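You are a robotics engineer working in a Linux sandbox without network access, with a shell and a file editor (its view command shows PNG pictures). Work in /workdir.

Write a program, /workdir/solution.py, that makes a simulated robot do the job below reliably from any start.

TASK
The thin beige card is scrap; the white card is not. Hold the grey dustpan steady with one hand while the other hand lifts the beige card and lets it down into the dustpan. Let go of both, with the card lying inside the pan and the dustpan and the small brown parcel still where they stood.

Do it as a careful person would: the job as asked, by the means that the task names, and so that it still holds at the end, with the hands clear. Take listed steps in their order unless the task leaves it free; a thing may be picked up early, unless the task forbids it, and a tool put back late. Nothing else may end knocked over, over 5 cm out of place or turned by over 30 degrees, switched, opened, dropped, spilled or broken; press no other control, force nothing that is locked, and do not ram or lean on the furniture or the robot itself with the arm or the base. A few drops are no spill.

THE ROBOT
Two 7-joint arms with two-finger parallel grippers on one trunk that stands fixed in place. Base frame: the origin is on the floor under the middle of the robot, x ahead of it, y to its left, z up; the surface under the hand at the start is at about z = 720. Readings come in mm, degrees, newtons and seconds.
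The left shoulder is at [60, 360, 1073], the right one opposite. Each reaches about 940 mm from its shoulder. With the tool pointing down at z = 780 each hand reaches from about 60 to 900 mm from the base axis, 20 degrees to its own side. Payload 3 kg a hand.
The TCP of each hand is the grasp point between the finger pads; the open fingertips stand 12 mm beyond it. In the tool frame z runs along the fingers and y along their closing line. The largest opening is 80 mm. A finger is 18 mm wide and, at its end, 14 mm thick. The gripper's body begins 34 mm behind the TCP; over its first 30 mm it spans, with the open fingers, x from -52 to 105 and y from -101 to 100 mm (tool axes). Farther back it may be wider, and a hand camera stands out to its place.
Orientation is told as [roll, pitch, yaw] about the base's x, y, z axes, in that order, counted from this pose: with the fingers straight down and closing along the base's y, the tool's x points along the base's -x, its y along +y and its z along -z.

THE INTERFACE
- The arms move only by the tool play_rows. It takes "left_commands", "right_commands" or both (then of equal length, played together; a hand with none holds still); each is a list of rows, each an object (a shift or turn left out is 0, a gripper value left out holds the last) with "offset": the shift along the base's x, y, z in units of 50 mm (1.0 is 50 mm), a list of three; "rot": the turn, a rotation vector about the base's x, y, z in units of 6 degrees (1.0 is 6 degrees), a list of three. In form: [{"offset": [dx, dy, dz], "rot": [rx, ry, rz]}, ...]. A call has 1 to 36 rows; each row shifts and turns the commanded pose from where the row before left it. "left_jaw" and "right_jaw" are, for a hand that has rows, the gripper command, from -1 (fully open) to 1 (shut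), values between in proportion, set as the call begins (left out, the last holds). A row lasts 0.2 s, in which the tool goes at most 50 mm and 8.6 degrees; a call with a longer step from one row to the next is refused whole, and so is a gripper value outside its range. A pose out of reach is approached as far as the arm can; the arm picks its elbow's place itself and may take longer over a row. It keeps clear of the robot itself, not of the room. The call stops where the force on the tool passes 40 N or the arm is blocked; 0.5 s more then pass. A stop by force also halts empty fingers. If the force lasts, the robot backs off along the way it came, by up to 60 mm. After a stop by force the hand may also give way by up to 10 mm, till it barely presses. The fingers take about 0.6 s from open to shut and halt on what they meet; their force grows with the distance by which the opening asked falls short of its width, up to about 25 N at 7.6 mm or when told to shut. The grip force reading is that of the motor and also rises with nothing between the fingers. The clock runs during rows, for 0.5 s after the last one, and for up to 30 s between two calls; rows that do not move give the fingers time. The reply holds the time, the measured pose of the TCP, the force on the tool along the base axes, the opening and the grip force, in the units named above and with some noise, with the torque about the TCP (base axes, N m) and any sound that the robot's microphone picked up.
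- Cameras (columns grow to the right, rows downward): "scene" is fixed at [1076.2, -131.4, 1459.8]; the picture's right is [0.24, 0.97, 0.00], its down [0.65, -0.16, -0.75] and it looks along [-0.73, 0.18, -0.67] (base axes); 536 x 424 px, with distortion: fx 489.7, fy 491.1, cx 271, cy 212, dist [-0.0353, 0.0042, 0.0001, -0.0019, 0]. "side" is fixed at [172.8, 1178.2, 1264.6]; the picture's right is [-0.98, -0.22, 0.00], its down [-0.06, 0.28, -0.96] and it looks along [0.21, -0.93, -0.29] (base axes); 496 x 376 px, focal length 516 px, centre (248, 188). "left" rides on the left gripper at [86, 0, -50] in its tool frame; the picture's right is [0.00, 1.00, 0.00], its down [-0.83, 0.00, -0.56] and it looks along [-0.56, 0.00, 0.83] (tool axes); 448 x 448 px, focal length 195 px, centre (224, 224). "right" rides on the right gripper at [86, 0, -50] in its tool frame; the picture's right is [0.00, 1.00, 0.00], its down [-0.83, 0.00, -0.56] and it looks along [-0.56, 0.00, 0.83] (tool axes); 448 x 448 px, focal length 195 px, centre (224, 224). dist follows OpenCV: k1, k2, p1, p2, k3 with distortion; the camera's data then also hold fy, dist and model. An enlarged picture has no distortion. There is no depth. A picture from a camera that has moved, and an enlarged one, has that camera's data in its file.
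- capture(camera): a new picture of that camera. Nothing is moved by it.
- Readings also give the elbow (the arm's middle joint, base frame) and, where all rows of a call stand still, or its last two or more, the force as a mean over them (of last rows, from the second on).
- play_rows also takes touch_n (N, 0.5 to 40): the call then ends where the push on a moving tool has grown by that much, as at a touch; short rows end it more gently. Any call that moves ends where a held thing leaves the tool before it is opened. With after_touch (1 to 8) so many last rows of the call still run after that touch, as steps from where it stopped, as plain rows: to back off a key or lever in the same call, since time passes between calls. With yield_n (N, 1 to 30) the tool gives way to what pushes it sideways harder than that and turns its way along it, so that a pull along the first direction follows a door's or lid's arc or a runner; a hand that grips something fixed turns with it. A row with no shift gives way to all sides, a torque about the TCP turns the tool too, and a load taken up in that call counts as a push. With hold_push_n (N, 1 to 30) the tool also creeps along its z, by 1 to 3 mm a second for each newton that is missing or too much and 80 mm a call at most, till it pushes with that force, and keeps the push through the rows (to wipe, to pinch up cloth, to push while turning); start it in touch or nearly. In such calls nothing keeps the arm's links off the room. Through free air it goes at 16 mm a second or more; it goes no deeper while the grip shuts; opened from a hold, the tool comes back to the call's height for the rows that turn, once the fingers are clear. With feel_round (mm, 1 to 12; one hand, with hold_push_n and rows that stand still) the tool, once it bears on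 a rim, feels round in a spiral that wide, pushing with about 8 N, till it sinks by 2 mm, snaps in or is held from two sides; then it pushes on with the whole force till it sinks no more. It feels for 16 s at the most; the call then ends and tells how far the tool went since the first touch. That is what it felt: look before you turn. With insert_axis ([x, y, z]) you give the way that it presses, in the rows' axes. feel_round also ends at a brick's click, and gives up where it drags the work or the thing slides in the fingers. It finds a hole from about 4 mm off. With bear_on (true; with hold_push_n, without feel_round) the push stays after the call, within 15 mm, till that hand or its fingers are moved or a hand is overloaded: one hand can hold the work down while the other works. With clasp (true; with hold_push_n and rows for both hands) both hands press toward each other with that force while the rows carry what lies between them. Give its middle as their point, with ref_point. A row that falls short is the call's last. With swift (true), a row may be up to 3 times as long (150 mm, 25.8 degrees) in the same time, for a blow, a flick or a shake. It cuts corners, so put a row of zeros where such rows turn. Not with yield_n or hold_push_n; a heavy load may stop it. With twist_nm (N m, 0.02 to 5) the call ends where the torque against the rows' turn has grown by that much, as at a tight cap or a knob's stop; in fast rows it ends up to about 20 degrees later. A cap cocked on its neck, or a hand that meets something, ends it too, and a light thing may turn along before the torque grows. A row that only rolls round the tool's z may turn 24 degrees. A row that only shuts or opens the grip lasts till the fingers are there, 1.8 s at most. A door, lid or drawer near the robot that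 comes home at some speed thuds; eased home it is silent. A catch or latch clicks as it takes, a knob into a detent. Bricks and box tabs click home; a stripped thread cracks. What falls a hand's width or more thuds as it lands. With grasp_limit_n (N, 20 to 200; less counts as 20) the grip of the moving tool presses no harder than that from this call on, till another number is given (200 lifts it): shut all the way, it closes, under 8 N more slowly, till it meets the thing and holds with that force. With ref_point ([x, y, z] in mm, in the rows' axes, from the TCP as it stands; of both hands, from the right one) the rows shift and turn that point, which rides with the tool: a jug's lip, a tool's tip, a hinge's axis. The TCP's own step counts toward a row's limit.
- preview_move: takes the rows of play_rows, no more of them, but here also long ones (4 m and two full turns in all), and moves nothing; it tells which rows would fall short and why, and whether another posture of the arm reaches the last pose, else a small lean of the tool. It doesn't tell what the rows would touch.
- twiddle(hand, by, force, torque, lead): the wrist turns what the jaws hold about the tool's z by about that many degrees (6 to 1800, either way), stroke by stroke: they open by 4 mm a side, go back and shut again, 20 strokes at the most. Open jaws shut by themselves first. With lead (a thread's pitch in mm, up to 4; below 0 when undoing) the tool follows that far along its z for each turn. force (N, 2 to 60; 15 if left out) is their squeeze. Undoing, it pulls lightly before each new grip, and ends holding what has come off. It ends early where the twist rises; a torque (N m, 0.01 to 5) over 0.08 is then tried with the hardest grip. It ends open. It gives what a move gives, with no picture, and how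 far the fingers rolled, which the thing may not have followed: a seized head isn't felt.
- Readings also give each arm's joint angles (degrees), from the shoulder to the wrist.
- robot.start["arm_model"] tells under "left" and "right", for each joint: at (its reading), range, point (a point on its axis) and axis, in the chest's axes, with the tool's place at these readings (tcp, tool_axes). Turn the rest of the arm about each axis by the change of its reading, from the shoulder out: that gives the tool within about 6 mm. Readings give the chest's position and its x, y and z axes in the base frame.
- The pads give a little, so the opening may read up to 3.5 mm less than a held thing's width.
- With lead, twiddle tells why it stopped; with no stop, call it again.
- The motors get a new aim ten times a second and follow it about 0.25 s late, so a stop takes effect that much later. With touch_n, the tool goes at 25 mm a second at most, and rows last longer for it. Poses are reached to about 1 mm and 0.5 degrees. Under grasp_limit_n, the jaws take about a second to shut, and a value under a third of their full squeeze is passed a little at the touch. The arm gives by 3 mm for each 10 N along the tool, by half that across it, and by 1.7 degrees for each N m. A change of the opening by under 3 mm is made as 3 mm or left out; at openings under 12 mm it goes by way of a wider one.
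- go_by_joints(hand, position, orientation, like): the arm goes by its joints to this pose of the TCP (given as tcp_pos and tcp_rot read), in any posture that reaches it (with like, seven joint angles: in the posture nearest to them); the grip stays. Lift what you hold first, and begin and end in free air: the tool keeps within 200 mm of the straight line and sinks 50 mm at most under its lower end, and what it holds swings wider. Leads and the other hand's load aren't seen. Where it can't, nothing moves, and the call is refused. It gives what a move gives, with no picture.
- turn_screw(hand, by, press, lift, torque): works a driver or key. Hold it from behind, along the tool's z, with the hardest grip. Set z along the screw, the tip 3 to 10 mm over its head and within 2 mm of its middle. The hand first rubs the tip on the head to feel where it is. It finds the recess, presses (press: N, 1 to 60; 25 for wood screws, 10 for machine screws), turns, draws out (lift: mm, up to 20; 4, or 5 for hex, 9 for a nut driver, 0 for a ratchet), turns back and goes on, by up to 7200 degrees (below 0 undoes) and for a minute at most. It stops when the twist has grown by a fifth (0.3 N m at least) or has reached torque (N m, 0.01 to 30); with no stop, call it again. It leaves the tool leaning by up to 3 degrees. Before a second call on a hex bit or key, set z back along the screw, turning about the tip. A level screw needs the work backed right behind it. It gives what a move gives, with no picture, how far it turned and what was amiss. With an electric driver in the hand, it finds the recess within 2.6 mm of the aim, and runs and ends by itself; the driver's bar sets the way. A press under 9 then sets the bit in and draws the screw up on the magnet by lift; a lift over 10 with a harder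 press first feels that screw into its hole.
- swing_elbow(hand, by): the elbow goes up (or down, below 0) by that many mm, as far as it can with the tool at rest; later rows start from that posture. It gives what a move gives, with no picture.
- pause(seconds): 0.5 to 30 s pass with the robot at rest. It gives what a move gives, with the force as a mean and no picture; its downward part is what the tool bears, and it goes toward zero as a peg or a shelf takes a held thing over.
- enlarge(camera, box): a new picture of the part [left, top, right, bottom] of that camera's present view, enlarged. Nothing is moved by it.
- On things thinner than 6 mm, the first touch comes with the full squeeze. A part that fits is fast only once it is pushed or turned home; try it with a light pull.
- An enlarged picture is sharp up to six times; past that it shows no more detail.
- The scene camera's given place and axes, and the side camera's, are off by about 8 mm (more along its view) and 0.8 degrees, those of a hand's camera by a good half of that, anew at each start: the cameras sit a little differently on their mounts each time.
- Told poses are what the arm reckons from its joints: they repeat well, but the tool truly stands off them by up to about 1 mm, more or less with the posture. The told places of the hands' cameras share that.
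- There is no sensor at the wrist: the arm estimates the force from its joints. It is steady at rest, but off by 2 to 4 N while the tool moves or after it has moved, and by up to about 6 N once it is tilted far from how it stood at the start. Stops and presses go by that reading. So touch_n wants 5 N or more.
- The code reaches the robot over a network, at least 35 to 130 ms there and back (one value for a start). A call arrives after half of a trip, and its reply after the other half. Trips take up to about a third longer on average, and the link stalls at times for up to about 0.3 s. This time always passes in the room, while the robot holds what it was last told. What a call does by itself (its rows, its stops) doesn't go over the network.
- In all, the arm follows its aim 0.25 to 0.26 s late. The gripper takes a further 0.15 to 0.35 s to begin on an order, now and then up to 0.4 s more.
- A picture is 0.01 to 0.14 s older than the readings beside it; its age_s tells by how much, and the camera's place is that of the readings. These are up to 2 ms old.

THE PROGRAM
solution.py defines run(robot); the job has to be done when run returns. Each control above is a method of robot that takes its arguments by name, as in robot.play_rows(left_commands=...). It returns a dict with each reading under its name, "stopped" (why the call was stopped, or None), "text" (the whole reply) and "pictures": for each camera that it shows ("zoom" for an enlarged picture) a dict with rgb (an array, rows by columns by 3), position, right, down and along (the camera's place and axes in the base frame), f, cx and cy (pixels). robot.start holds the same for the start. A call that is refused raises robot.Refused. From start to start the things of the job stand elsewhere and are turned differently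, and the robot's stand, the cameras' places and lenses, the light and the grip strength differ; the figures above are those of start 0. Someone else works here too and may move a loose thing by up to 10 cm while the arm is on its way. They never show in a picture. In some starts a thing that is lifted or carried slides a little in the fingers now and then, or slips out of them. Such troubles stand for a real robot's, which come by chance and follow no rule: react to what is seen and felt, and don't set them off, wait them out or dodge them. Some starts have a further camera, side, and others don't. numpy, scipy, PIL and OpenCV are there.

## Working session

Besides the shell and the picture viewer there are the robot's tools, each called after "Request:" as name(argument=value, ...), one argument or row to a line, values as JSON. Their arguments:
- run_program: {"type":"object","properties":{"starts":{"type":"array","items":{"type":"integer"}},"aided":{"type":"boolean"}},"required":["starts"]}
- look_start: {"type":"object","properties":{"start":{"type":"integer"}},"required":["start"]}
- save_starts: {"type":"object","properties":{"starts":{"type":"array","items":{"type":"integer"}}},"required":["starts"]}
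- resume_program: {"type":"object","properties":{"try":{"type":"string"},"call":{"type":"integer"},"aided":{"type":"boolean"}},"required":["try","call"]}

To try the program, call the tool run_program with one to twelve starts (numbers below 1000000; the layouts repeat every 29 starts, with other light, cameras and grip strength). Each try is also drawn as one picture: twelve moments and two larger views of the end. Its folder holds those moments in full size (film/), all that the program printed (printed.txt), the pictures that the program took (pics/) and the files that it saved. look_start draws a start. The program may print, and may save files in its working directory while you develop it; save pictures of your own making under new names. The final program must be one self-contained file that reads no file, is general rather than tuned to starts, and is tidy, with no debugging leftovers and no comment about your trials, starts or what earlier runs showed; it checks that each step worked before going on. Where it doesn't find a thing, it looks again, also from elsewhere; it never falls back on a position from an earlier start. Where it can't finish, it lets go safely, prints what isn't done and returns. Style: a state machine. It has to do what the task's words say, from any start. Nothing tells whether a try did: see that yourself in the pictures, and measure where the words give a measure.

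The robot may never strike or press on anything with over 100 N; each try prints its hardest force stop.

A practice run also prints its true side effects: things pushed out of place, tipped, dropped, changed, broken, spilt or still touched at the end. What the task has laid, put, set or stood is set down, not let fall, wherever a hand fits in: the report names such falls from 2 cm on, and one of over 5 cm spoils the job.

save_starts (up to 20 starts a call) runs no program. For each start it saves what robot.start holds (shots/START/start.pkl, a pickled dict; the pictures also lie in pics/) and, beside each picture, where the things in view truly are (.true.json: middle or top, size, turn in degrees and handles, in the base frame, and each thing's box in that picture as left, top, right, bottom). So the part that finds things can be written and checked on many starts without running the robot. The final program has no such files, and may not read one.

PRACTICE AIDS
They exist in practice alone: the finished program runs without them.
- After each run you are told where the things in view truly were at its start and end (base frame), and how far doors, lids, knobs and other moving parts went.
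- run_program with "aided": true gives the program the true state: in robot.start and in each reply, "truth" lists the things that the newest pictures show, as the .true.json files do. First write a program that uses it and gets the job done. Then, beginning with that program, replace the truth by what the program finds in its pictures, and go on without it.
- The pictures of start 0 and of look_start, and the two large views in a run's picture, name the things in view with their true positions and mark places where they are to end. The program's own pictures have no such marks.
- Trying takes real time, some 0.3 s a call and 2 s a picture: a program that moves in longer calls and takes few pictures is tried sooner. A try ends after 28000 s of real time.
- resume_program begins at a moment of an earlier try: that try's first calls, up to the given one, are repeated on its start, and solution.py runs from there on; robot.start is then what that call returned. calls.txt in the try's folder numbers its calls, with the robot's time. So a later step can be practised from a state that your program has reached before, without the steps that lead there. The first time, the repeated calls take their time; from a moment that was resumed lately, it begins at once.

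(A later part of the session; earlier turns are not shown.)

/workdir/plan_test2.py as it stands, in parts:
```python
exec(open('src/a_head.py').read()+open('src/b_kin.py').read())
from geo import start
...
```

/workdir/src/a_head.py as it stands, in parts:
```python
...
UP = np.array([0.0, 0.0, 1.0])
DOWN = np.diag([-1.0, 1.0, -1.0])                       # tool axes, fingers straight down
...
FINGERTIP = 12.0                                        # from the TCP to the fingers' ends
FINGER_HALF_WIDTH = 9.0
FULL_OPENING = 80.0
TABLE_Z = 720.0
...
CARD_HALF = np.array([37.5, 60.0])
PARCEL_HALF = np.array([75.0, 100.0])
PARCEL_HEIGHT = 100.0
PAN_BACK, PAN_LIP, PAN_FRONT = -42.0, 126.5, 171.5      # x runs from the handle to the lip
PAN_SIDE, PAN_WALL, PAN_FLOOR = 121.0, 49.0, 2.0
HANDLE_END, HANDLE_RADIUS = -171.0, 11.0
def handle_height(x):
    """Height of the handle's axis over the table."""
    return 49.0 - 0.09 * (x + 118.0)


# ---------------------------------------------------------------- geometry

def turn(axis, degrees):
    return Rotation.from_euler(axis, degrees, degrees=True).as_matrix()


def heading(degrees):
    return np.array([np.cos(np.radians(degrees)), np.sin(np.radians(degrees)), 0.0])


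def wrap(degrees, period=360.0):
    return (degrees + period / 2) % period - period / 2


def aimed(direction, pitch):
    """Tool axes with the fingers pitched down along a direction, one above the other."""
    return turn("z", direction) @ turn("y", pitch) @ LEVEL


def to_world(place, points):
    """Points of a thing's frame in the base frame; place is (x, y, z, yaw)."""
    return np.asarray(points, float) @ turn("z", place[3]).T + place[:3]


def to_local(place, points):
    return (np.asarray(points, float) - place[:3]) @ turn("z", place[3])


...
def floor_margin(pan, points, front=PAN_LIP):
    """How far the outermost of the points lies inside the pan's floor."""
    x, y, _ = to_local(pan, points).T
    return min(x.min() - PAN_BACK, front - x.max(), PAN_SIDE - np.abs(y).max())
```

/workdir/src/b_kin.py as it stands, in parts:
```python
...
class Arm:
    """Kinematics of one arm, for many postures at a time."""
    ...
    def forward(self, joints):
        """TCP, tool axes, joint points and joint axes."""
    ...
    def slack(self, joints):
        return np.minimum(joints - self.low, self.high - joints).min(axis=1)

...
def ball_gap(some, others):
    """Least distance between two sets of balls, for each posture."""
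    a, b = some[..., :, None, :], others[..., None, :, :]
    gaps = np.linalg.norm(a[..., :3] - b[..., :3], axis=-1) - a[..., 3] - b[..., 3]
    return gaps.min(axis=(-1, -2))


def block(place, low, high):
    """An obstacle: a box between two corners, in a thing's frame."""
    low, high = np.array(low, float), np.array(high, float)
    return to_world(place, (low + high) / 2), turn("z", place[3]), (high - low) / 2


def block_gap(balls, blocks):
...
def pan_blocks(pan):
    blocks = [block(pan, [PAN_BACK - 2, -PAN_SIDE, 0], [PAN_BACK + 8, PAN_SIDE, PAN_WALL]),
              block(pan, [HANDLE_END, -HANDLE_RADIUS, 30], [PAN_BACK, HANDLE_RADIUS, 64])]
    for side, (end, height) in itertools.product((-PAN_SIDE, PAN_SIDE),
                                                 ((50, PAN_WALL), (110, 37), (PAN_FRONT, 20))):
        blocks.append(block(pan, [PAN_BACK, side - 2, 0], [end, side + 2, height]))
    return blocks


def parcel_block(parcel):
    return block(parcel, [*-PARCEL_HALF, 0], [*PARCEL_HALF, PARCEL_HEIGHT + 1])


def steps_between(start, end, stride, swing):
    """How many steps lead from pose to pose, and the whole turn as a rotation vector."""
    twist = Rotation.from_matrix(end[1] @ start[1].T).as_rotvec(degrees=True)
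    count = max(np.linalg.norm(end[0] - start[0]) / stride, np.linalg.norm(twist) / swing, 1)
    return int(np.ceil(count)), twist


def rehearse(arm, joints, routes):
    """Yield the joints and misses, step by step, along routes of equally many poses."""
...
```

```bash
cd /workdir; python3 - <<'E'
s=open('src/b_kin.py').read()
a=s.index('    for side, (end, height) in'); b=s.index('    return blocks')
s=s[:a]+'''    for side, x in itertools.product((-PAN_SIDE, PAN_SIDE), (10, 50, 90, 130)):
        blocks.append(block(pan, [PAN_BACK, side - 2, 0], [x + 40, side + 2, wall_height(x)]))
'''+s[b:]
open('src/b_kin.py','w').write(s)
s=open('src/a_head.py').read()
s=s.replace('''

# ---------------------------------------------------------------- geometry
''','''

def wall_height(x):
    """Height of a side wall's rim over the table."""
    return min(PAN_WALL, PAN_WALL - 0.285 * (x - 10.0))


# ---------------------------------------------------------------- geometry
''')
open('src/a_head.py','w').write(s)
E
cat > src/c_hands.py <<'E'

# ---------------------------------------------------------------- moving

ORIGIN = np.zeros(4)
PLATFORM = block(ORIGIN, [-200, -500, 660], [165, 500, 740])
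TABLE = block(ORIGIN, [230, -2000, 0], [2000, 2000, TABLE_Z])
LOW_CLUTTER = block(ORIGIN, [230, -2000, 0], [2000, 2000, TABLE_Z + 35])
TALL_CLUTTER = block(ORIGIN, [750, -2000, 0], [2000, 2000, TABLE_Z + 230])


def yaw_and_tilt(rotation):
    """Split tool axes into a yaw and a tilt that is counted in the yawed frame."""
    x, y, z, w = Rotation.from_matrix(rotation @ DOWN).as_quat()
    yaw = wrap(2 * np.degrees(np.arctan2(z, w)))
    return yaw, Rotation.from_matrix(turn("z", -yaw) @ rotation @ DOWN).as_rotvec()


def detours(start, goal, count, dice):
    """Pairs of poses to pass between two poses: plain ways first, then scattered ones."""
    (yaw0, tilt0), (yaw1, tilt1) = yaw_and_tilt(start[1]), yaw_and_tilt(goal[1])
    short = wrap(yaw1 - yaw0)
    for i in range(count):
        sweep = short - 360 * np.sign(short) if i % 2 and abs(short) > 70 else short
        if i < 4:
            shares = turns = np.array([0.33, 0.67])
            shifts, upright = np.outer([1, 1], UP * (70 if i > 1 else 0)), 1.0
        else:
            shares = dice.uniform([0.0, 0.55], [0.45, 1.0])
            turns = np.sort(np.clip(shares + dice.normal(0, 0.2, 2), 0, 1))
            shifts = dice.normal([30, 0, 45], [50, 60, 45], (2, 3))
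            upright = dice.choice([1.0, 0.6])
        yield [(start[0] + (goal[0] - start[0]) * share + shift,
                turn("z", yaw0 + sweep * t)
                @ Rotation.from_rotvec((tilt0 + (tilt1 - tilt0) * t) * upright).as_matrix() @ DOWN)
               for share, t, shift in zip(shares, turns, shifts)]


class Trouble(Exception):
    """A step did not work; the state machine decides what comes next."""


class Way:
    """A rehearsed way to a piece of work."""

    def __init__(self, cost, index, vias, work, postures):
        self.cost, self.index, self.vias, self.work = cost, index, vias, work
        self.postures = postures


class Hands:
    """The robot's two hands: readings, moves, and the search for clear ways."""

    def __init__(self, robot):
        self.robot = robot
        self.readings = dict(robot.start)
        self.arms = {hand: Arm(robot.start, hand) for hand in ("left", "right")}
        self.dice = np.random.default_rng(0)

    def read(self, hand, name):
        return np.array(self.readings[f"{hand}_{name}"], float)

    def pose(self, hand):
        return self.read(hand, "tcp_pos"), turn("xyz", self.read(hand, "tcp_rot")) @ DOWN

    def balls(self, hand, joints=None):
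        joints = self.read(hand, "joint angles")[None] if joints is None else joints
        return np.concatenate(self.arms[hand].balls(joints), 1)

    def play(self, hand, rows, opening=None, **options):
        """Play rows, and return why they were stopped, if they were."""
        if opening is not None:
            options[f"{hand}_jaw"] = 1 - 2 * opening / FULL_OPENING
        for first in range(0, len(rows), 36):
            try:
                reply = self.robot.play_rows(**{f"{hand}_commands": rows[first:first + 36]},
                                             **options)
            except self.robot.Refused as refusal:
                raise Trouble(f"a move was refused: {refusal}") from refusal
            self.readings.update(reply)
            if reply["stopped"]:
                return reply["stopped"]
        return None

    def move(self, hand, poses, stride=35.0, swing=7.0, **options):
        """Go straight from pose to pose, by at most stride mm and swing degrees a row."""
        rows, last = [], self.pose(hand)
        for pose in poses:
            count, twist = steps_between(last, pose, stride, swing)
            rows += [{"offset": ((pose[0] - last[0]) / count / 50).tolist(),
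                      "rot": (twist / count / 6).tolist()}] * count
            last = pose
        return self.play(hand, rows, **options)

    def reach(self, hand, poses, within=4.0, **options):
        """Move through free air, and make sure of having arrived."""
        stopped = self.move(hand, poses, **options)
        if not stopped and not self.is_at(hand, poses[-1], within):
            stopped = self.move(hand, poses[-1:], stride=10.0, swing=3.0)
        if stopped or not self.is_at(hand, poses[-1], within):
            raise Trouble(f"the {hand} hand did not arrive ({stopped or 'it fell short'})")

    def is_at(self, hand, pose, within):
        position, rotation = self.pose(hand)
        angle = np.degrees(Rotation.from_matrix(rotation @ pose[1].T).magnitude())
        return np.linalg.norm(position - pose[0]) < within and angle < 0.6 * within

    def shift(self, hand, offset, **options):
        position, rotation = self.pose(hand)
        return self.move(hand, [(position + offset, rotation)], **options)

    def grip(self, hand, opening, **options):
        """Set the fingers, wait for them, and return their opening and force."""
        self.play(hand, [{"offset": [0.0, 0.0, 0.0]}] * 6, opening, **options)
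        return float(self.read(hand, "width")), float(self.read(hand, "grip_force"))

    def judge(self, hand, joints, routes, blocks, other, load=None, in_air=True):
        """Cost of each route, infinite if it is unsafe or out of reach, and its last posture."""
        arm, cost = self.arms[hand], np.zeros(len(routes))
        blocks = [PLATFORM, TALL_CLUTTER, *blocks]
        last = joints
        for joints, miss in rehearse(arm, joints, routes):
            trunk, forearm, fingers = arm.balls(joints)
            moving = np.concatenate([forearm, fingers], 1)
            if load is not None and in_air:
                tcp, tool = arm.forward(joints)[:2]
                centres = tcp[:, None] + load @ tool.transpose(0, 2, 1)
                moving = np.concatenate([moving, np.insert(centres, 3, 5.0, axis=2)], 1)
                cost += 0.002 * np.maximum(0, 380 - centres[..., 0].mean(1))
            gaps = [(block_gap(moving if in_air else forearm, blocks), 2.0, 30.0),
                    (ball_gap(trunk, moving[:, 7:]), 5.0, 35.0),
                    (arm.slack(joints), 0.0, 12.0)]
            if other is not None:
                gaps.append((ball_gap(moving, other), 8.0, 70.0))
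            for gap, least, wanted in gaps:
                cost += np.maximum(0, 1 - gap / wanted) ** 2 + 100 * (gap < least)
            cost += 0.004 * np.linalg.norm(joints - last, axis=1) + 1e4 * (miss > 12)
            last = joints
        return cost, joints

    def ways(self, hand, works, blocks, load=None, joints=None, alone=False, tries=6):
        """Rehearse ways to each piece of work, a list of poses; the cheapest come first."""
        joints = self.read(hand, "joint angles") if joints is None else joints
        other = None if alone else self.balls("left" if hand == "right" else "right")
        start = [part[0] for part in self.arms[hand].forward(joints[None])[:2]]
        options = [(i, vias) for i, work in enumerate(works)
                   for vias in detours(start, work[0], tries, self.dice)]
        cost, posture = self.judge(hand, joints, [vias + works[i][:1] for i, vias in options],
                                   blocks + [LOW_CLUTTER], other, load)
        postures = [posture]
        for k in range(1, len(works[0])):
            more, posture = self.judge(hand, posture, [works[i][k:k + 1] for i, _ in options],
                                       blocks + [TABLE], other, in_air=False)
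            cost += more
            postures.append(posture)
        best = {}
        for n in np.argsort(cost):
            i, vias = options[n]
            best.setdefault(i, Way(cost[n], i, vias, works[i], np.array(postures)[:, n]))
        return list(best.values())

    def travel(self, hand, works, blocks, load=None, extra=None, **options):
        """Go to the first pose of the best piece of work, and return its index."""
        extra = np.zeros(len(works)) if extra is None else extra
        chosen = list(range(len(works)))
        if len(works) > 5:
            first = sorted(self.ways(hand, works, blocks, load, tries=8),
                           key=lambda way: way.cost + extra[way.index])
            chosen = [way.index for way in first[:5]]
        for tries in (120, 400):
            ways = self.ways(hand, [works[i] for i in chosen], blocks, load,
                             tries=tries // len(chosen))
            way = min(ways, key=lambda way: way.cost + extra[chosen[way.index]])
            log("way", hand, chosen[way.index], round(way.cost, 1), way.postures[-1])
            if way.cost < 100:
                self.reach(hand, way.vias + way.work[:1], **options)
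                return chosen[way.index]
        raise Trouble(f"there is no clear way for the {hand} hand")

E
cat > src/e_job.py <<'E'

# ---------------------------------------------------------------- the pieces of work

HOME = {"left": (np.array([390.0, 250.0, 1080.0]), turn("y", 15) @ DOWN),
        "right": (np.array([400.0, -300.0, 1080.0]), turn("y", 15) @ DOWN)}

SLIDE_OPENING = 32.0        # between the two fingertips that slide the card
SLIDE_SPOT = 18.0           # they press this far beyond the card's middle
PINCH_SKEW = 35.0           # of the card and the hand, from square to the edge
PINCH_PITCH = 15.0
PINCH_DEPTH = 21.0          # of the card between the fingers
PINCH_GAP = 3.0             # between the fingertips and the side of what bears the card
BALANCE = 10.0              # the card's middle stays this far inside the edge
LAY_PITCH = 70.0
LAY_GAP = 5.0               # under the card's edge when the fingers begin to open


def holds(pan):
    """Ways to hold the pan: (poses, opening to come with, width of what is held, cost)."""
    found = []
    for x, lean, roll, side in itertools.product((-105, -135), (-15, 0, 15, 28), (-12, 0, 12),
                                                 (0, 180)):
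        if lean <= 0 or x < -120:
            found.append(([x, 0, handle_height(x)], turn("x", roll) @ turn("y", -lean), side,
                          70.0, 2 * HANDLE_RADIUS, 0.5 * abs(roll) + side / 60))
    for y in (-PAN_SIDE, PAN_SIDE):
        found.append(([100, y, 23], turn("y", 45), 0, 36.0, 2.0, 30.0))
    for point, lean, side, opening, width, cost in found:
        position, rotation = to_world(pan, point), turn("z", pan[3]) @ lean @ turn("z", side) @ DOWN
        yield [(position + UP * 55, rotation), (position, rotation)], opening, width, cost


def slides(card, goal):
    """Ways to press two fingertips on the card and take it to the goal."""
    works = []
    for side, lean in itertools.product((0, 180), (0, 15, 28)):
        local = turn("y", lean) @ turn("z", side) @ DOWN
        edge = FINGER_HALF_WIDTH * np.sign(lean) * (turn("y", lean) @ [1, 0, 0])
        tcp = np.array([SLIDE_SPOT, 0, 0]) - FINGERTIP * local[:, 2] - edge
        first, last = ((to_world(place, tcp), turn("z", place[3]) @ local) for place in (card, goal))
        works.append([(first[0] + UP * 60, first[1]), first, last, (last[0] + UP * 60, last[1])])
    return works


def overhanging(edge, along):
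    """Where the card can be pinched; the edge's x points inward and its y along it."""
    return np.append(to_world(edge, [BALANCE, along, 0]), edge[3] + PINCH_SKEW)


def pinch_spot(card, edge):
    """Where along the card's near side the fingers go, and how deep they get there."""
    inward = heading(card[3] - edge[3])[0]
    for along in np.arange(0.0, 20.0, 2.0) * np.sign(wrap(card[3] - edge[3])):
        corners = to_world(card, [[-CARD_HALF[0], along + side, 0]
                                  for side in (-FINGER_HALF_WIDTH, FINGER_HALF_WIDTH)])
        depth = (-PINCH_GAP - to_local(edge, corners)[:, 0].max()) / inward
        if depth >= PINCH_DEPTH:
            break
    return along, min(depth, PINCH_DEPTH + 2)


def pinch(card, along, depth, pitch=PINCH_PITCH):
    """Poses to look from, to come from, and to pinch at; the lower finger tips the card up."""
    rotation = aimed(card[3], pitch)
    far_side = to_world(card, [CARD_HALF[0] + 2, along, 2.0])
    position = far_side - rotation[:, 2] * (2 * CARD_HALF[0] - depth + FINGERTIP)
    aside = -heading(card[3] + 90)
    return [(position + 70 * aside - 30 * heading(card[3]) + UP * 100, aimed(card[3], pitch + 25)),
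            (position - 35 * heading(card[3]), rotation), (position, rotation)]


def held_card(along, depth):
    """Points of the pinched card in tool axes."""
    xs = np.linspace(-CARD_HALF[1], CARD_HALF[1], 4) - along
    zs = np.linspace(0, 2 * CARD_HALF[0], 3) - depth + FINGERTIP
    return np.array([[x, 0, z] for x in xs for z in zs])


def leaning(foot, direction, along, slope, opening, rest):
    """The pose in which the card stands on its far side and leans on the lower finger.

    foot is the middle of that side, and rest the distance of the contact from the fingertip.
    """
    rotation = aimed(direction, LAY_PITCH)
    contact = foot + along * rotation[:, 0] - 2 * CARD_HALF[0] * aimed(direction, slope)[:, 2]
    return contact + rotation @ [0, opening / 2, rest - FINGERTIP], rotation


def lays(pan, along, depth):
    """Places to lay the card: (foot, direction, poses, cost)."""
    for direction in pan[3] + np.arange(0.0, 360.0, 15.0):
        ahead, across = heading(direction), heading(direction + 90)
        card = np.array([side * CARD_HALF[1] * across - back * ahead
                         for side in (-1, 1) for back in (0, 2 * CARD_HALF[0])])
        hand = np.array([(along + side) * across - 160 * ahead for side in (-30, 30)])
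        spots = []
        for x, y in itertools.product(range(-20, 126, 10), range(-100, 101, 10)):
            foot = to_world(pan, [x, y, PAN_FLOOR])
            margin = min(floor_margin(pan, foot + card), floor_margin(pan, foot + hand, 230))
            if margin >= 16:
                spots.append((min(margin, 32), foot))
        picks = {max(range(len(spots)), key=lambda i: 3 * spots[i][0] + spots[i][1] @ heading(d))
                 for d in pan[3] + np.array([0, 180])} if spots else ()
        for margin, foot in (spots[i] for i in picks):
            down = leaning(foot + UP * LAY_GAP, direction, along, LAY_PITCH, 0, depth)
            low = leaning(foot, direction, along, 13, FULL_OPENING, 12)
            yield foot, direction, [(down[0] + UP * 55, down[1]), down, low], 0.25 * (32 - margin)


# ---------------------------------------------------------------- the job

class Job:
    """The state machine: each state does one step, checks it, and names the next state."""

    def __init__(self, robot):
        self.hands = Hands(robot)
        self.eyes = Eyes(robot, self.hands)
        self.pan = self.parcel = self.card = None
        self.grasp = None
        self.lay = None
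        self.empty_force = None

    def blocks(self):
        return ((pan_blocks(self.pan) if self.pan is not None else [])
                + ([parcel_block(self.parcel)] if self.parcel is not None else []))

    def parcel_edge(self):
        return np.append(to_world(self.parcel, [-PARCEL_HALF[0], 0, PARCEL_HEIGHT + 0.5]), self.parcel[3])

    def survey(self):
        for hand in ("left", "right"):
            self.hands.travel(hand, [[HOME[hand]]], self.blocks())
        self.empty_force = self.hands.grip("left", 0)[1]
        self.hands.grip("left", FULL_OPENING)
        self.pan = self.eyes.pan("right", True)
        self.parcel, self.card = self.eyes.card("left", True)
        return self.hold_pan

    def hold_pan(self):
        hands = self.hands
        goal = overhanging(self.parcel_edge(), -35)
        taking = hands.ways("left", [pinch(goal, 10, PINCH_DEPTH)], self.blocks(), alone=True, tries=40)[0]
        options = list(lays(self.pan, 10, PINCH_DEPTH))
        laying = [way for way in hands.ways("left", [option[2] for option in options], self.blocks(),
                                            joints=taking.postures[0], alone=True) if way.cost < 1e4]
        lay_cost = np.array([way.cost % 100 + options[way.index][3] for way in laying])
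        lay_balls = hands.balls("left", np.array([way.postures[-1] for way in laying]))
        take_balls = hands.balls("left", taking.postures)
        options = list(holds(self.pan))
        extra = np.zeros(len(options))
        for way in hands.ways("right", [option[0] for option in options], self.blocks(), alone=True):
            balls = hands.balls("right", way.postures[-1:])
            gap = np.minimum(ball_gap(balls, lay_balls), ball_gap(balls, take_balls).min())
            extra[way.index] = options[way.index][3] + (lay_cost + 150 * np.maximum(0, 1 - gap / 80) ** 2).min()
        k = hands.travel("right", [option[0] for option in options], self.blocks(), extra=extra)
        poses, opening, width, _ = options[k]
        log("hold", k, to_local(self.pan, poses[1][0]), yaw_and_tilt(poses[1][1]), extra[k])
        hands.grip("right", opening)
        self.eyes.pan("right")
        hands.reach("right", poses[1:], stride=12.0)
        log("grip", hands.grip("right", 0), hands.read("right", "force"))
        self.eyes.pan("right")
        return self.slide_card

    def slide_card(self):
        hands = self.hands
        goal = overhanging(self.parcel_edge(), -35)
        works = slides(self.card, goal)
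        work = works[hands.travel("left", works, self.blocks(), opening=SLIDE_OPENING)]
        self.eyes.card("left")
        hands.reach("left", [(work[1][0] + UP * 8, work[1][1])], stride=15.0)
        log("touch", hands.shift("left", -UP * 14, stride=2.0, touch_n=5.0), hands.pose("left")[0] - work[1][0], hands.read("left", "force"))
        sunk = hands.pose("left")[0] - work[1][0]
        hands.move("left", [(work[2][0] + UP * sunk[2], work[2][1])], stride=4.0, swing=3.0)
        log("slid", hands.pose("left")[0] - work[2][0], hands.read("left", "force"))
        hands.reach("left", work[3:], stride=15.0)
        hands.grip("left", FULL_OPENING)
        self.parcel, self.card = self.eyes.card("left")
        log("goal", goal, self.card)
        return self.pinch_card

    def pinch_card(self):
        hands = self.hands
        self.grasp = pinch_spot(self.card, self.parcel_edge())
        log("grasp", self.grasp)
        work = pinch(self.card, *self.grasp)
        hands.travel("left", [work], self.blocks())
        self.eyes.card("left")
        hands.reach("left", work[1:2], stride=25.0)
        self.eyes.card("left")
        hands.reach("left", work[2:], stride=8.0)
        log("pinched", hands.grip("left", 0), self.empty_force)
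        self.eyes.note("pinched")
        hands.reach("left", [(work[2][0] + UP * 25, work[2][1]),
                             (work[2][0] + UP * 60 - 90 * heading(self.parcel[3] + 90), work[2][1])], stride=20.0)
        return self.carry_card

    def carry_card(self):
        options = list(lays(self.pan, *self.grasp))
        k = self.hands.travel("left", [option[2] for option in options], self.blocks(),
                              held_card(*self.grasp), np.array([option[3] for option in options]))
        self.lay = options[k]
        log("lay", to_local(self.pan, self.lay[0]), self.lay[1], self.hands.read("left", "grip_force"))
        self.eyes.note("carried")
        return self.lay_card

    def lay_card(self):
        hands = self.hands
        foot, direction, poses, _ = self.lay
        along, depth = self.grasp
        hands.reach("left", poses[1:2], stride=10.0)
        self.eyes.note("down")
        hands.grip("left", 24.0)
        self.eyes.note("loose")
        hands.move("left", [leaning(foot, direction, along, 56, 36, 16)], stride=2.0, opening=36)
        hands.move("left", [leaning(foot, direction, along, 40, FULL_OPENING, 16)], stride=3.0, opening=FULL_OPENING)
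        self.eyes.note("open")
        hands.move("left", [leaning(foot, direction, along, slope, FULL_OPENING, rest)
                            for slope, rest in ((30, 16), (20, 15), (13, 12))], stride=5.0)
        self.eyes.note("low")
        hands.shift("left", -15 * heading(direction), stride=3.0)
        self.eyes.note("off")
        hands.shift("left", UP * 110, stride=25.0)
        self.eyes.card("left")
        return self.let_go

    def let_go(self):
        hands = self.hands
        hands.grip("right", 40.0 if hands.read("right", "width") < 10 else 70.0)
        hands.shift("right", UP * 55, stride=15.0)
        for hand in ("left", "right"):
            hands.travel(hand, [[HOME[hand]]], self.blocks(), opening=FULL_OPENING)
        self.eyes.pan("right", True)
        self.eyes.note("end")
        return None

    def run(self):
        state = self.survey
        while state:
            log("STATE", state.__name__, self.hands.readings["t"])
            state = state()


def run(robot):
    Job(robot).run()
E
cat > src/d_truth.py <<'E'

_log=open('log.txt','w',buffering=1)
np.set_printoptions(precision=1,suppress=True,linewidth=200)
def log(*a): print(*a,file=_log)
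import pickle
class Eyes:
    def __init__(s,robot,hands): s.robot=robot; s.hands=hands; s.known={}; s.n=0; s.take(robot.start)
    def take(s,r):
        T=r['truth']['things'] if isinstance(r['truth'],dict) else r['truth']; s.fresh=[]
        for t in T:
            n=t['name']
            if n=='contents card' and abs(t['yaw']+104)<2 and t['centre'][2]==720 and t['centre'][0]>600 and t['centre'][1]>300: continue
            if n in('contents card','dustpan','small parcel'): s.known[n]=t; s.fresh.append(n)
    def shot(s,cam,tag,P=None,rad=0):
        r=s.robot.capture(camera=cam); s.take(r); p=r['pictures'][cam]; pics=[p]
        if P is not None:
            d=np.array(P)-p['position']; z=d@p['along']; u=np.array([p['f']*(d@p['right'])/z+p['cx'],p['f']*(d@p['down'])/z+p['cy']]); h=min(p['f']*rad/z,200)
            u=np.clip(u,h,np.array(p['rgb'].shape[1::-1])-h)
            pics.append(s.robot.enlarge(camera=cam,box=[int(u[0]-h),int(u[1]-h),int(u[0]+h),int(u[1]+h)])['pictures']['zoom'])
        s.n+=1
        pickle.dump(dict(cam=cam,tag=tag,pics=pics,truth=dict(s.known),fresh=s.fresh,readings={k:v for k,v in s.hands.readings.items() if k.startswith(('left_','right_'))}),open(f'shot{s.n:02d}.pkl','wb'))
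    def pan(s,cam,zoom=False):
        s.shot(cam,'pan',s.known['dustpan']['centre'] if zoom else None,220); t=s.known['dustpan']; log('T pan',t['centre'],t['yaw'],t['tilt'])
        yaw=np.degrees(np.arctan2(t['centre'][1]-t['handles'][0][1],t['centre'][0]-t['handles'][0][0]))
        return np.array([*t['centre'][:2],720,(yaw+t['yaw'])/2])
    def card(s,cam,zoom=False):
        s.shot(cam,'card',s.known['contents card']['centre'] if zoom else None,150); c=s.known['contents card']; b=s.known['small parcel']
        log('T card',c['centre'],c['yaw'],c['tilt'],b['centre'],b['yaw'])
        return np.array([*b['centre'][:2],720,wrap(b['yaw']+90,180)]),np.array([*c['centre'][:2],c['centre'][2]+.5,wrap(c['yaw']+90,180)])
    def note(s,tag):
        s.shot('scene',tag,s.known['contents card']['centre'] if tag=='none' else None,150)
        if 'contents card' not in s.fresh: s.shot('left',tag)
        c=s.known['contents card']; p,R=s.hands.pose('left'); t=s.known['dustpan']
        log('T',tag,'contents card' in s.fresh,c['centre'],c['yaw'],c['tilt'],c['foot_top_z'],'in tool',R.T@(c['centre']-p),'pan',t['centre'],t['yaw'],t['tilt'])
E
cat src/a_head.py src/b_kin.py src/c_hands.py src/d_truth.py src/e_job.py > solution.py; python3 -c "import ast;ast.parse(open('solution.py').read())"
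```

```text
(no output)
```

Request:
run_program(
  starts=[9,10,7],
  aided=true,
)

```text
start 9: the program crashed; ended at 37 s after 22 calls; force stops 0; side effects: dustpan is still touched; picture: runs/005_start9/film.png
truly, at the start (base frame, mm): dustpan middle [380.0, -388.0, 752.0], turned 111.0 degrees; contents card middle [350.0, 294.0, 820.0], turned -90.0 degrees; sponge middle [560.0, 40.0, 736.0]; polythene sleeve middle [610.0, 200.0, 720.0], its own corners [[511.0, 265.0, 720.0], [519.0, 125.0, 720.0], [709.0, 135.0, 720.0], [701.0, 275.0, 720.0]], 100% lying open; small parcel middle [400.0, 300.0, 770.0], turned -90.0 degrees; cushion machine switch middle [845.0, -370.0, 844.0], turned to -10.0 degrees (shut -10.0, open 10.0); red-ink marker pen middle [585.0, 348.0, 730.0], turned 168.0 degrees; cotton wick middle [835.0, -6.0, 783.0]; start button middle [845.0, -510.0, 843.0], slid to -0.0 (shut 0.0, open 3.0); marker cap middle [637.0, 337.0, 731.0], turned 168.0 degrees; water pot middle [835.0, 4.0, 766.0], turned -90.0 degrees; mug middle [740.0, -630.0, 767.0], turned -50.0 degrees
truly, at the end (base frame, mm): dustpan middle [379.0, -388.0, 752.0], turned 111.0 degrees; contents card middle [432.0, 332.0, 820.0], turned -91.0 degrees; small parcel middle [400.0, 300.0, 770.0], turned -90.0 degrees; red-ink marker pen middle [585.0, 348.0, 730.0], turned 168.0 degrees; mug middle [740.0, -630.0, 767.0], turned -50.0 degrees; polythene sleeve middle [610.0, 200.0, 720.0], its own corners [[511.0, 265.0, 720.0], [519.0, 125.0, 720.0], [709.0, 135.0, 720.0], [701.0, 275.0, 720.0]], 100% lying open; marker cap middle [637.0, 337.0, 731.0], turned 168.0 degrees; sponge middle [560.0, 40.0, 736.0]; contents card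 middle [610.0, 450.0, 720.0], turned -104.0 degrees; start button middle [845.0, -510.0, 843.0], slid to -0.0 (shut 0.0, open 3.0); ink pad middle [575.0, 590.0, 726.0], turned -90.0 degrees; cushion machine switch middle [845.0, -370.0, 844.0], turned to -10.0 degrees (shut -10.0, open 10.0); air cushion machine middle [904.0, -440.0, 780.0], turned -90.0 degrees
truly, parts that move: cushion machine switch turns from -10 (shut) to 10 (open) degrees: -10 at the start, -10 to -10 on the way, -10 at the end; start button slides from 0 (shut) to 3 (open) mm: -0 at the start, -0 to -0 on the way, -0 at the end; small spray bottle trigger turns from 0 (shut) to 20 (open) degrees: -0 at the start, -0 to -0 on the way, -0 at the end; ink pad lid turns from 0 (shut) to 175 (open) degrees: 170 at the start, 170 to 170 on the way, 170 at the end
Traceback (most recent call last):
  File "solution.py", line 668, in run
    Job(robot).run()
    ~~~~~~~~~~~~~~^^
  File "solution.py", line 664, in run
    state = state()
  File "solution.py", line 610, in pinch_card
    hands.travel("left", [work], self.blocks())
    ~~~~~~~~~~~~^^^^^^^^^^^^^^^^^^^^^^^^^^^^^^^
  File "solution.py", line 388, in travel
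    raise Trouble(f"there is no clear way for the {hand} hand")
<run_path>.Trouble: there is no clear way for the left hand

start 10: the program crashed; ended at 36 s after 22 calls; force stops 0; side effects: dustpan is still touched; picture: runs/005_start10/film.png
truly, at the start (base frame, mm): dustpan middle [467.0, -266.0, 752.0], turned -85.0 degrees; contents card middle [400.0, 294.0, 820.0], turned -90.0 degrees; sponge middle [610.0, 40.0, 736.0]; small parcel middle [450.0, 300.0, 770.0], turned -90.0 degrees; polythene sleeve middle [660.0, 200.0, 720.0], its own corners [[562.0, 265.0, 720.0], [569.0, 125.0, 720.0], [759.0, 135.0, 720.0], [751.0, 275.0, 720.0]], 100% lying open; red-ink marker pen middle [635.0, 348.0, 730.0], turned 168.0 degrees; marker cap middle [687.0, 337.0, 731.0], turned 168.0 degrees
truly, at the end (base frame, mm): dustpan middle [468.0, -267.0, 752.0], turned -85.0 degrees; contents card middle [400.0, 293.0, 820.0], turned -90.0 degrees; small parcel middle [450.0, 300.0, 770.0], turned -90.0 degrees; red-ink marker pen middle [635.0, 348.0, 730.0], turned 168.0 degrees; polythene sleeve middle [660.0, 200.0, 720.0], its own corners [[562.0, 265.0, 720.0], [569.0, 125.0, 720.0], [759.0, 135.0, 720.0], [751.0, 275.0, 720.0]], 100% lying open; marker cap middle [687.0, 337.0, 731.0], turned 168.0 degrees; sponge middle [610.0, 40.0, 736.0]; contents card middle [660.0, 450.0, 720.0], turned -104.0 degrees; ink pad middle [625.0, 590.0, 726.0], turned -90.0 degrees
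truly, parts that move: ink pad lid turns from 0 (shut) to 175 (open) degrees: 170 at the start, 170 to 170 on the way, 170 at the end
Traceback (most recent call last):
  File "solution.py", line 668, in run
    Job(robot).run()
    ~~~~~~~~~~~~~~^^
  File "solution.py", line 664, in run
    state = state()
  File "solution.py", line 610, in pinch_card
    hands.travel("left", [work], self.blocks())
    ~~~~~~~~~~~~^^^^^^^^^^^^^^^^^^^^^^^^^^^^^^^
  File "solution.py", line 388, in travel
    raise Trouble(f"there is no clear way for the {hand} hand")
<run_path>.Trouble: there is no clear way for the left hand

start 7: the program crashed; ended at 24 s after 13 calls; force stops 0; side effects: none; picture: runs/005_start7/film.png
truly, at the start (base frame, mm): dustpan middle [441.0, -291.0, 752.0], turned -4.0 degrees; contents card middle [400.0, 194.0, 820.0], turned -90.0 degrees; small parcel middle [450.0, 200.0, 770.0], turned -90.0 degrees; sponge middle [610.0, -60.0, 736.0]; polythene sleeve middle [660.0, 100.0, 720.0], its own corners [[561.0, 165.0, 720.0], [569.0, 25.0, 720.0], [759.0, 35.0, 720.0], [751.0, 175.0, 720.0]], 100% lying open
truly, at the end (base frame, mm): dustpan middle [441.0, -291.0, 752.0], turned -4.0 degrees; contents card middle [400.0, 194.0, 820.0], turned -90.0 degrees; small parcel middle [450.0, 200.0, 770.0], turned -90.0 degrees; sponge middle [610.0, -60.0, 736.0]; red-ink marker pen middle [635.0, 248.0, 730.0], turned 168.0 degrees
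Traceback (most recent call last):
  File "solution.py", line 668, in run
    Job(robot).run()
    ~~~~~~~~~~~~~~^^
  File "solution.py", line 664, in run
    state = state()
  File "solution.py", line 583, in hold_pan
    hands.reach("right", poses[1:], stride=12.0)
    ~~~~~~~~~~~^^^^^^^^^^^^^^^^^^^^^^^^^^^^^^^^^
  File "solution.py", line 311, in reach
    raise Trouble(f"the {hand} hand did not arrive ({stopped or 'it fell short'})")
<run_path>.Trouble: the right hand did not arrive (it fell short)
```

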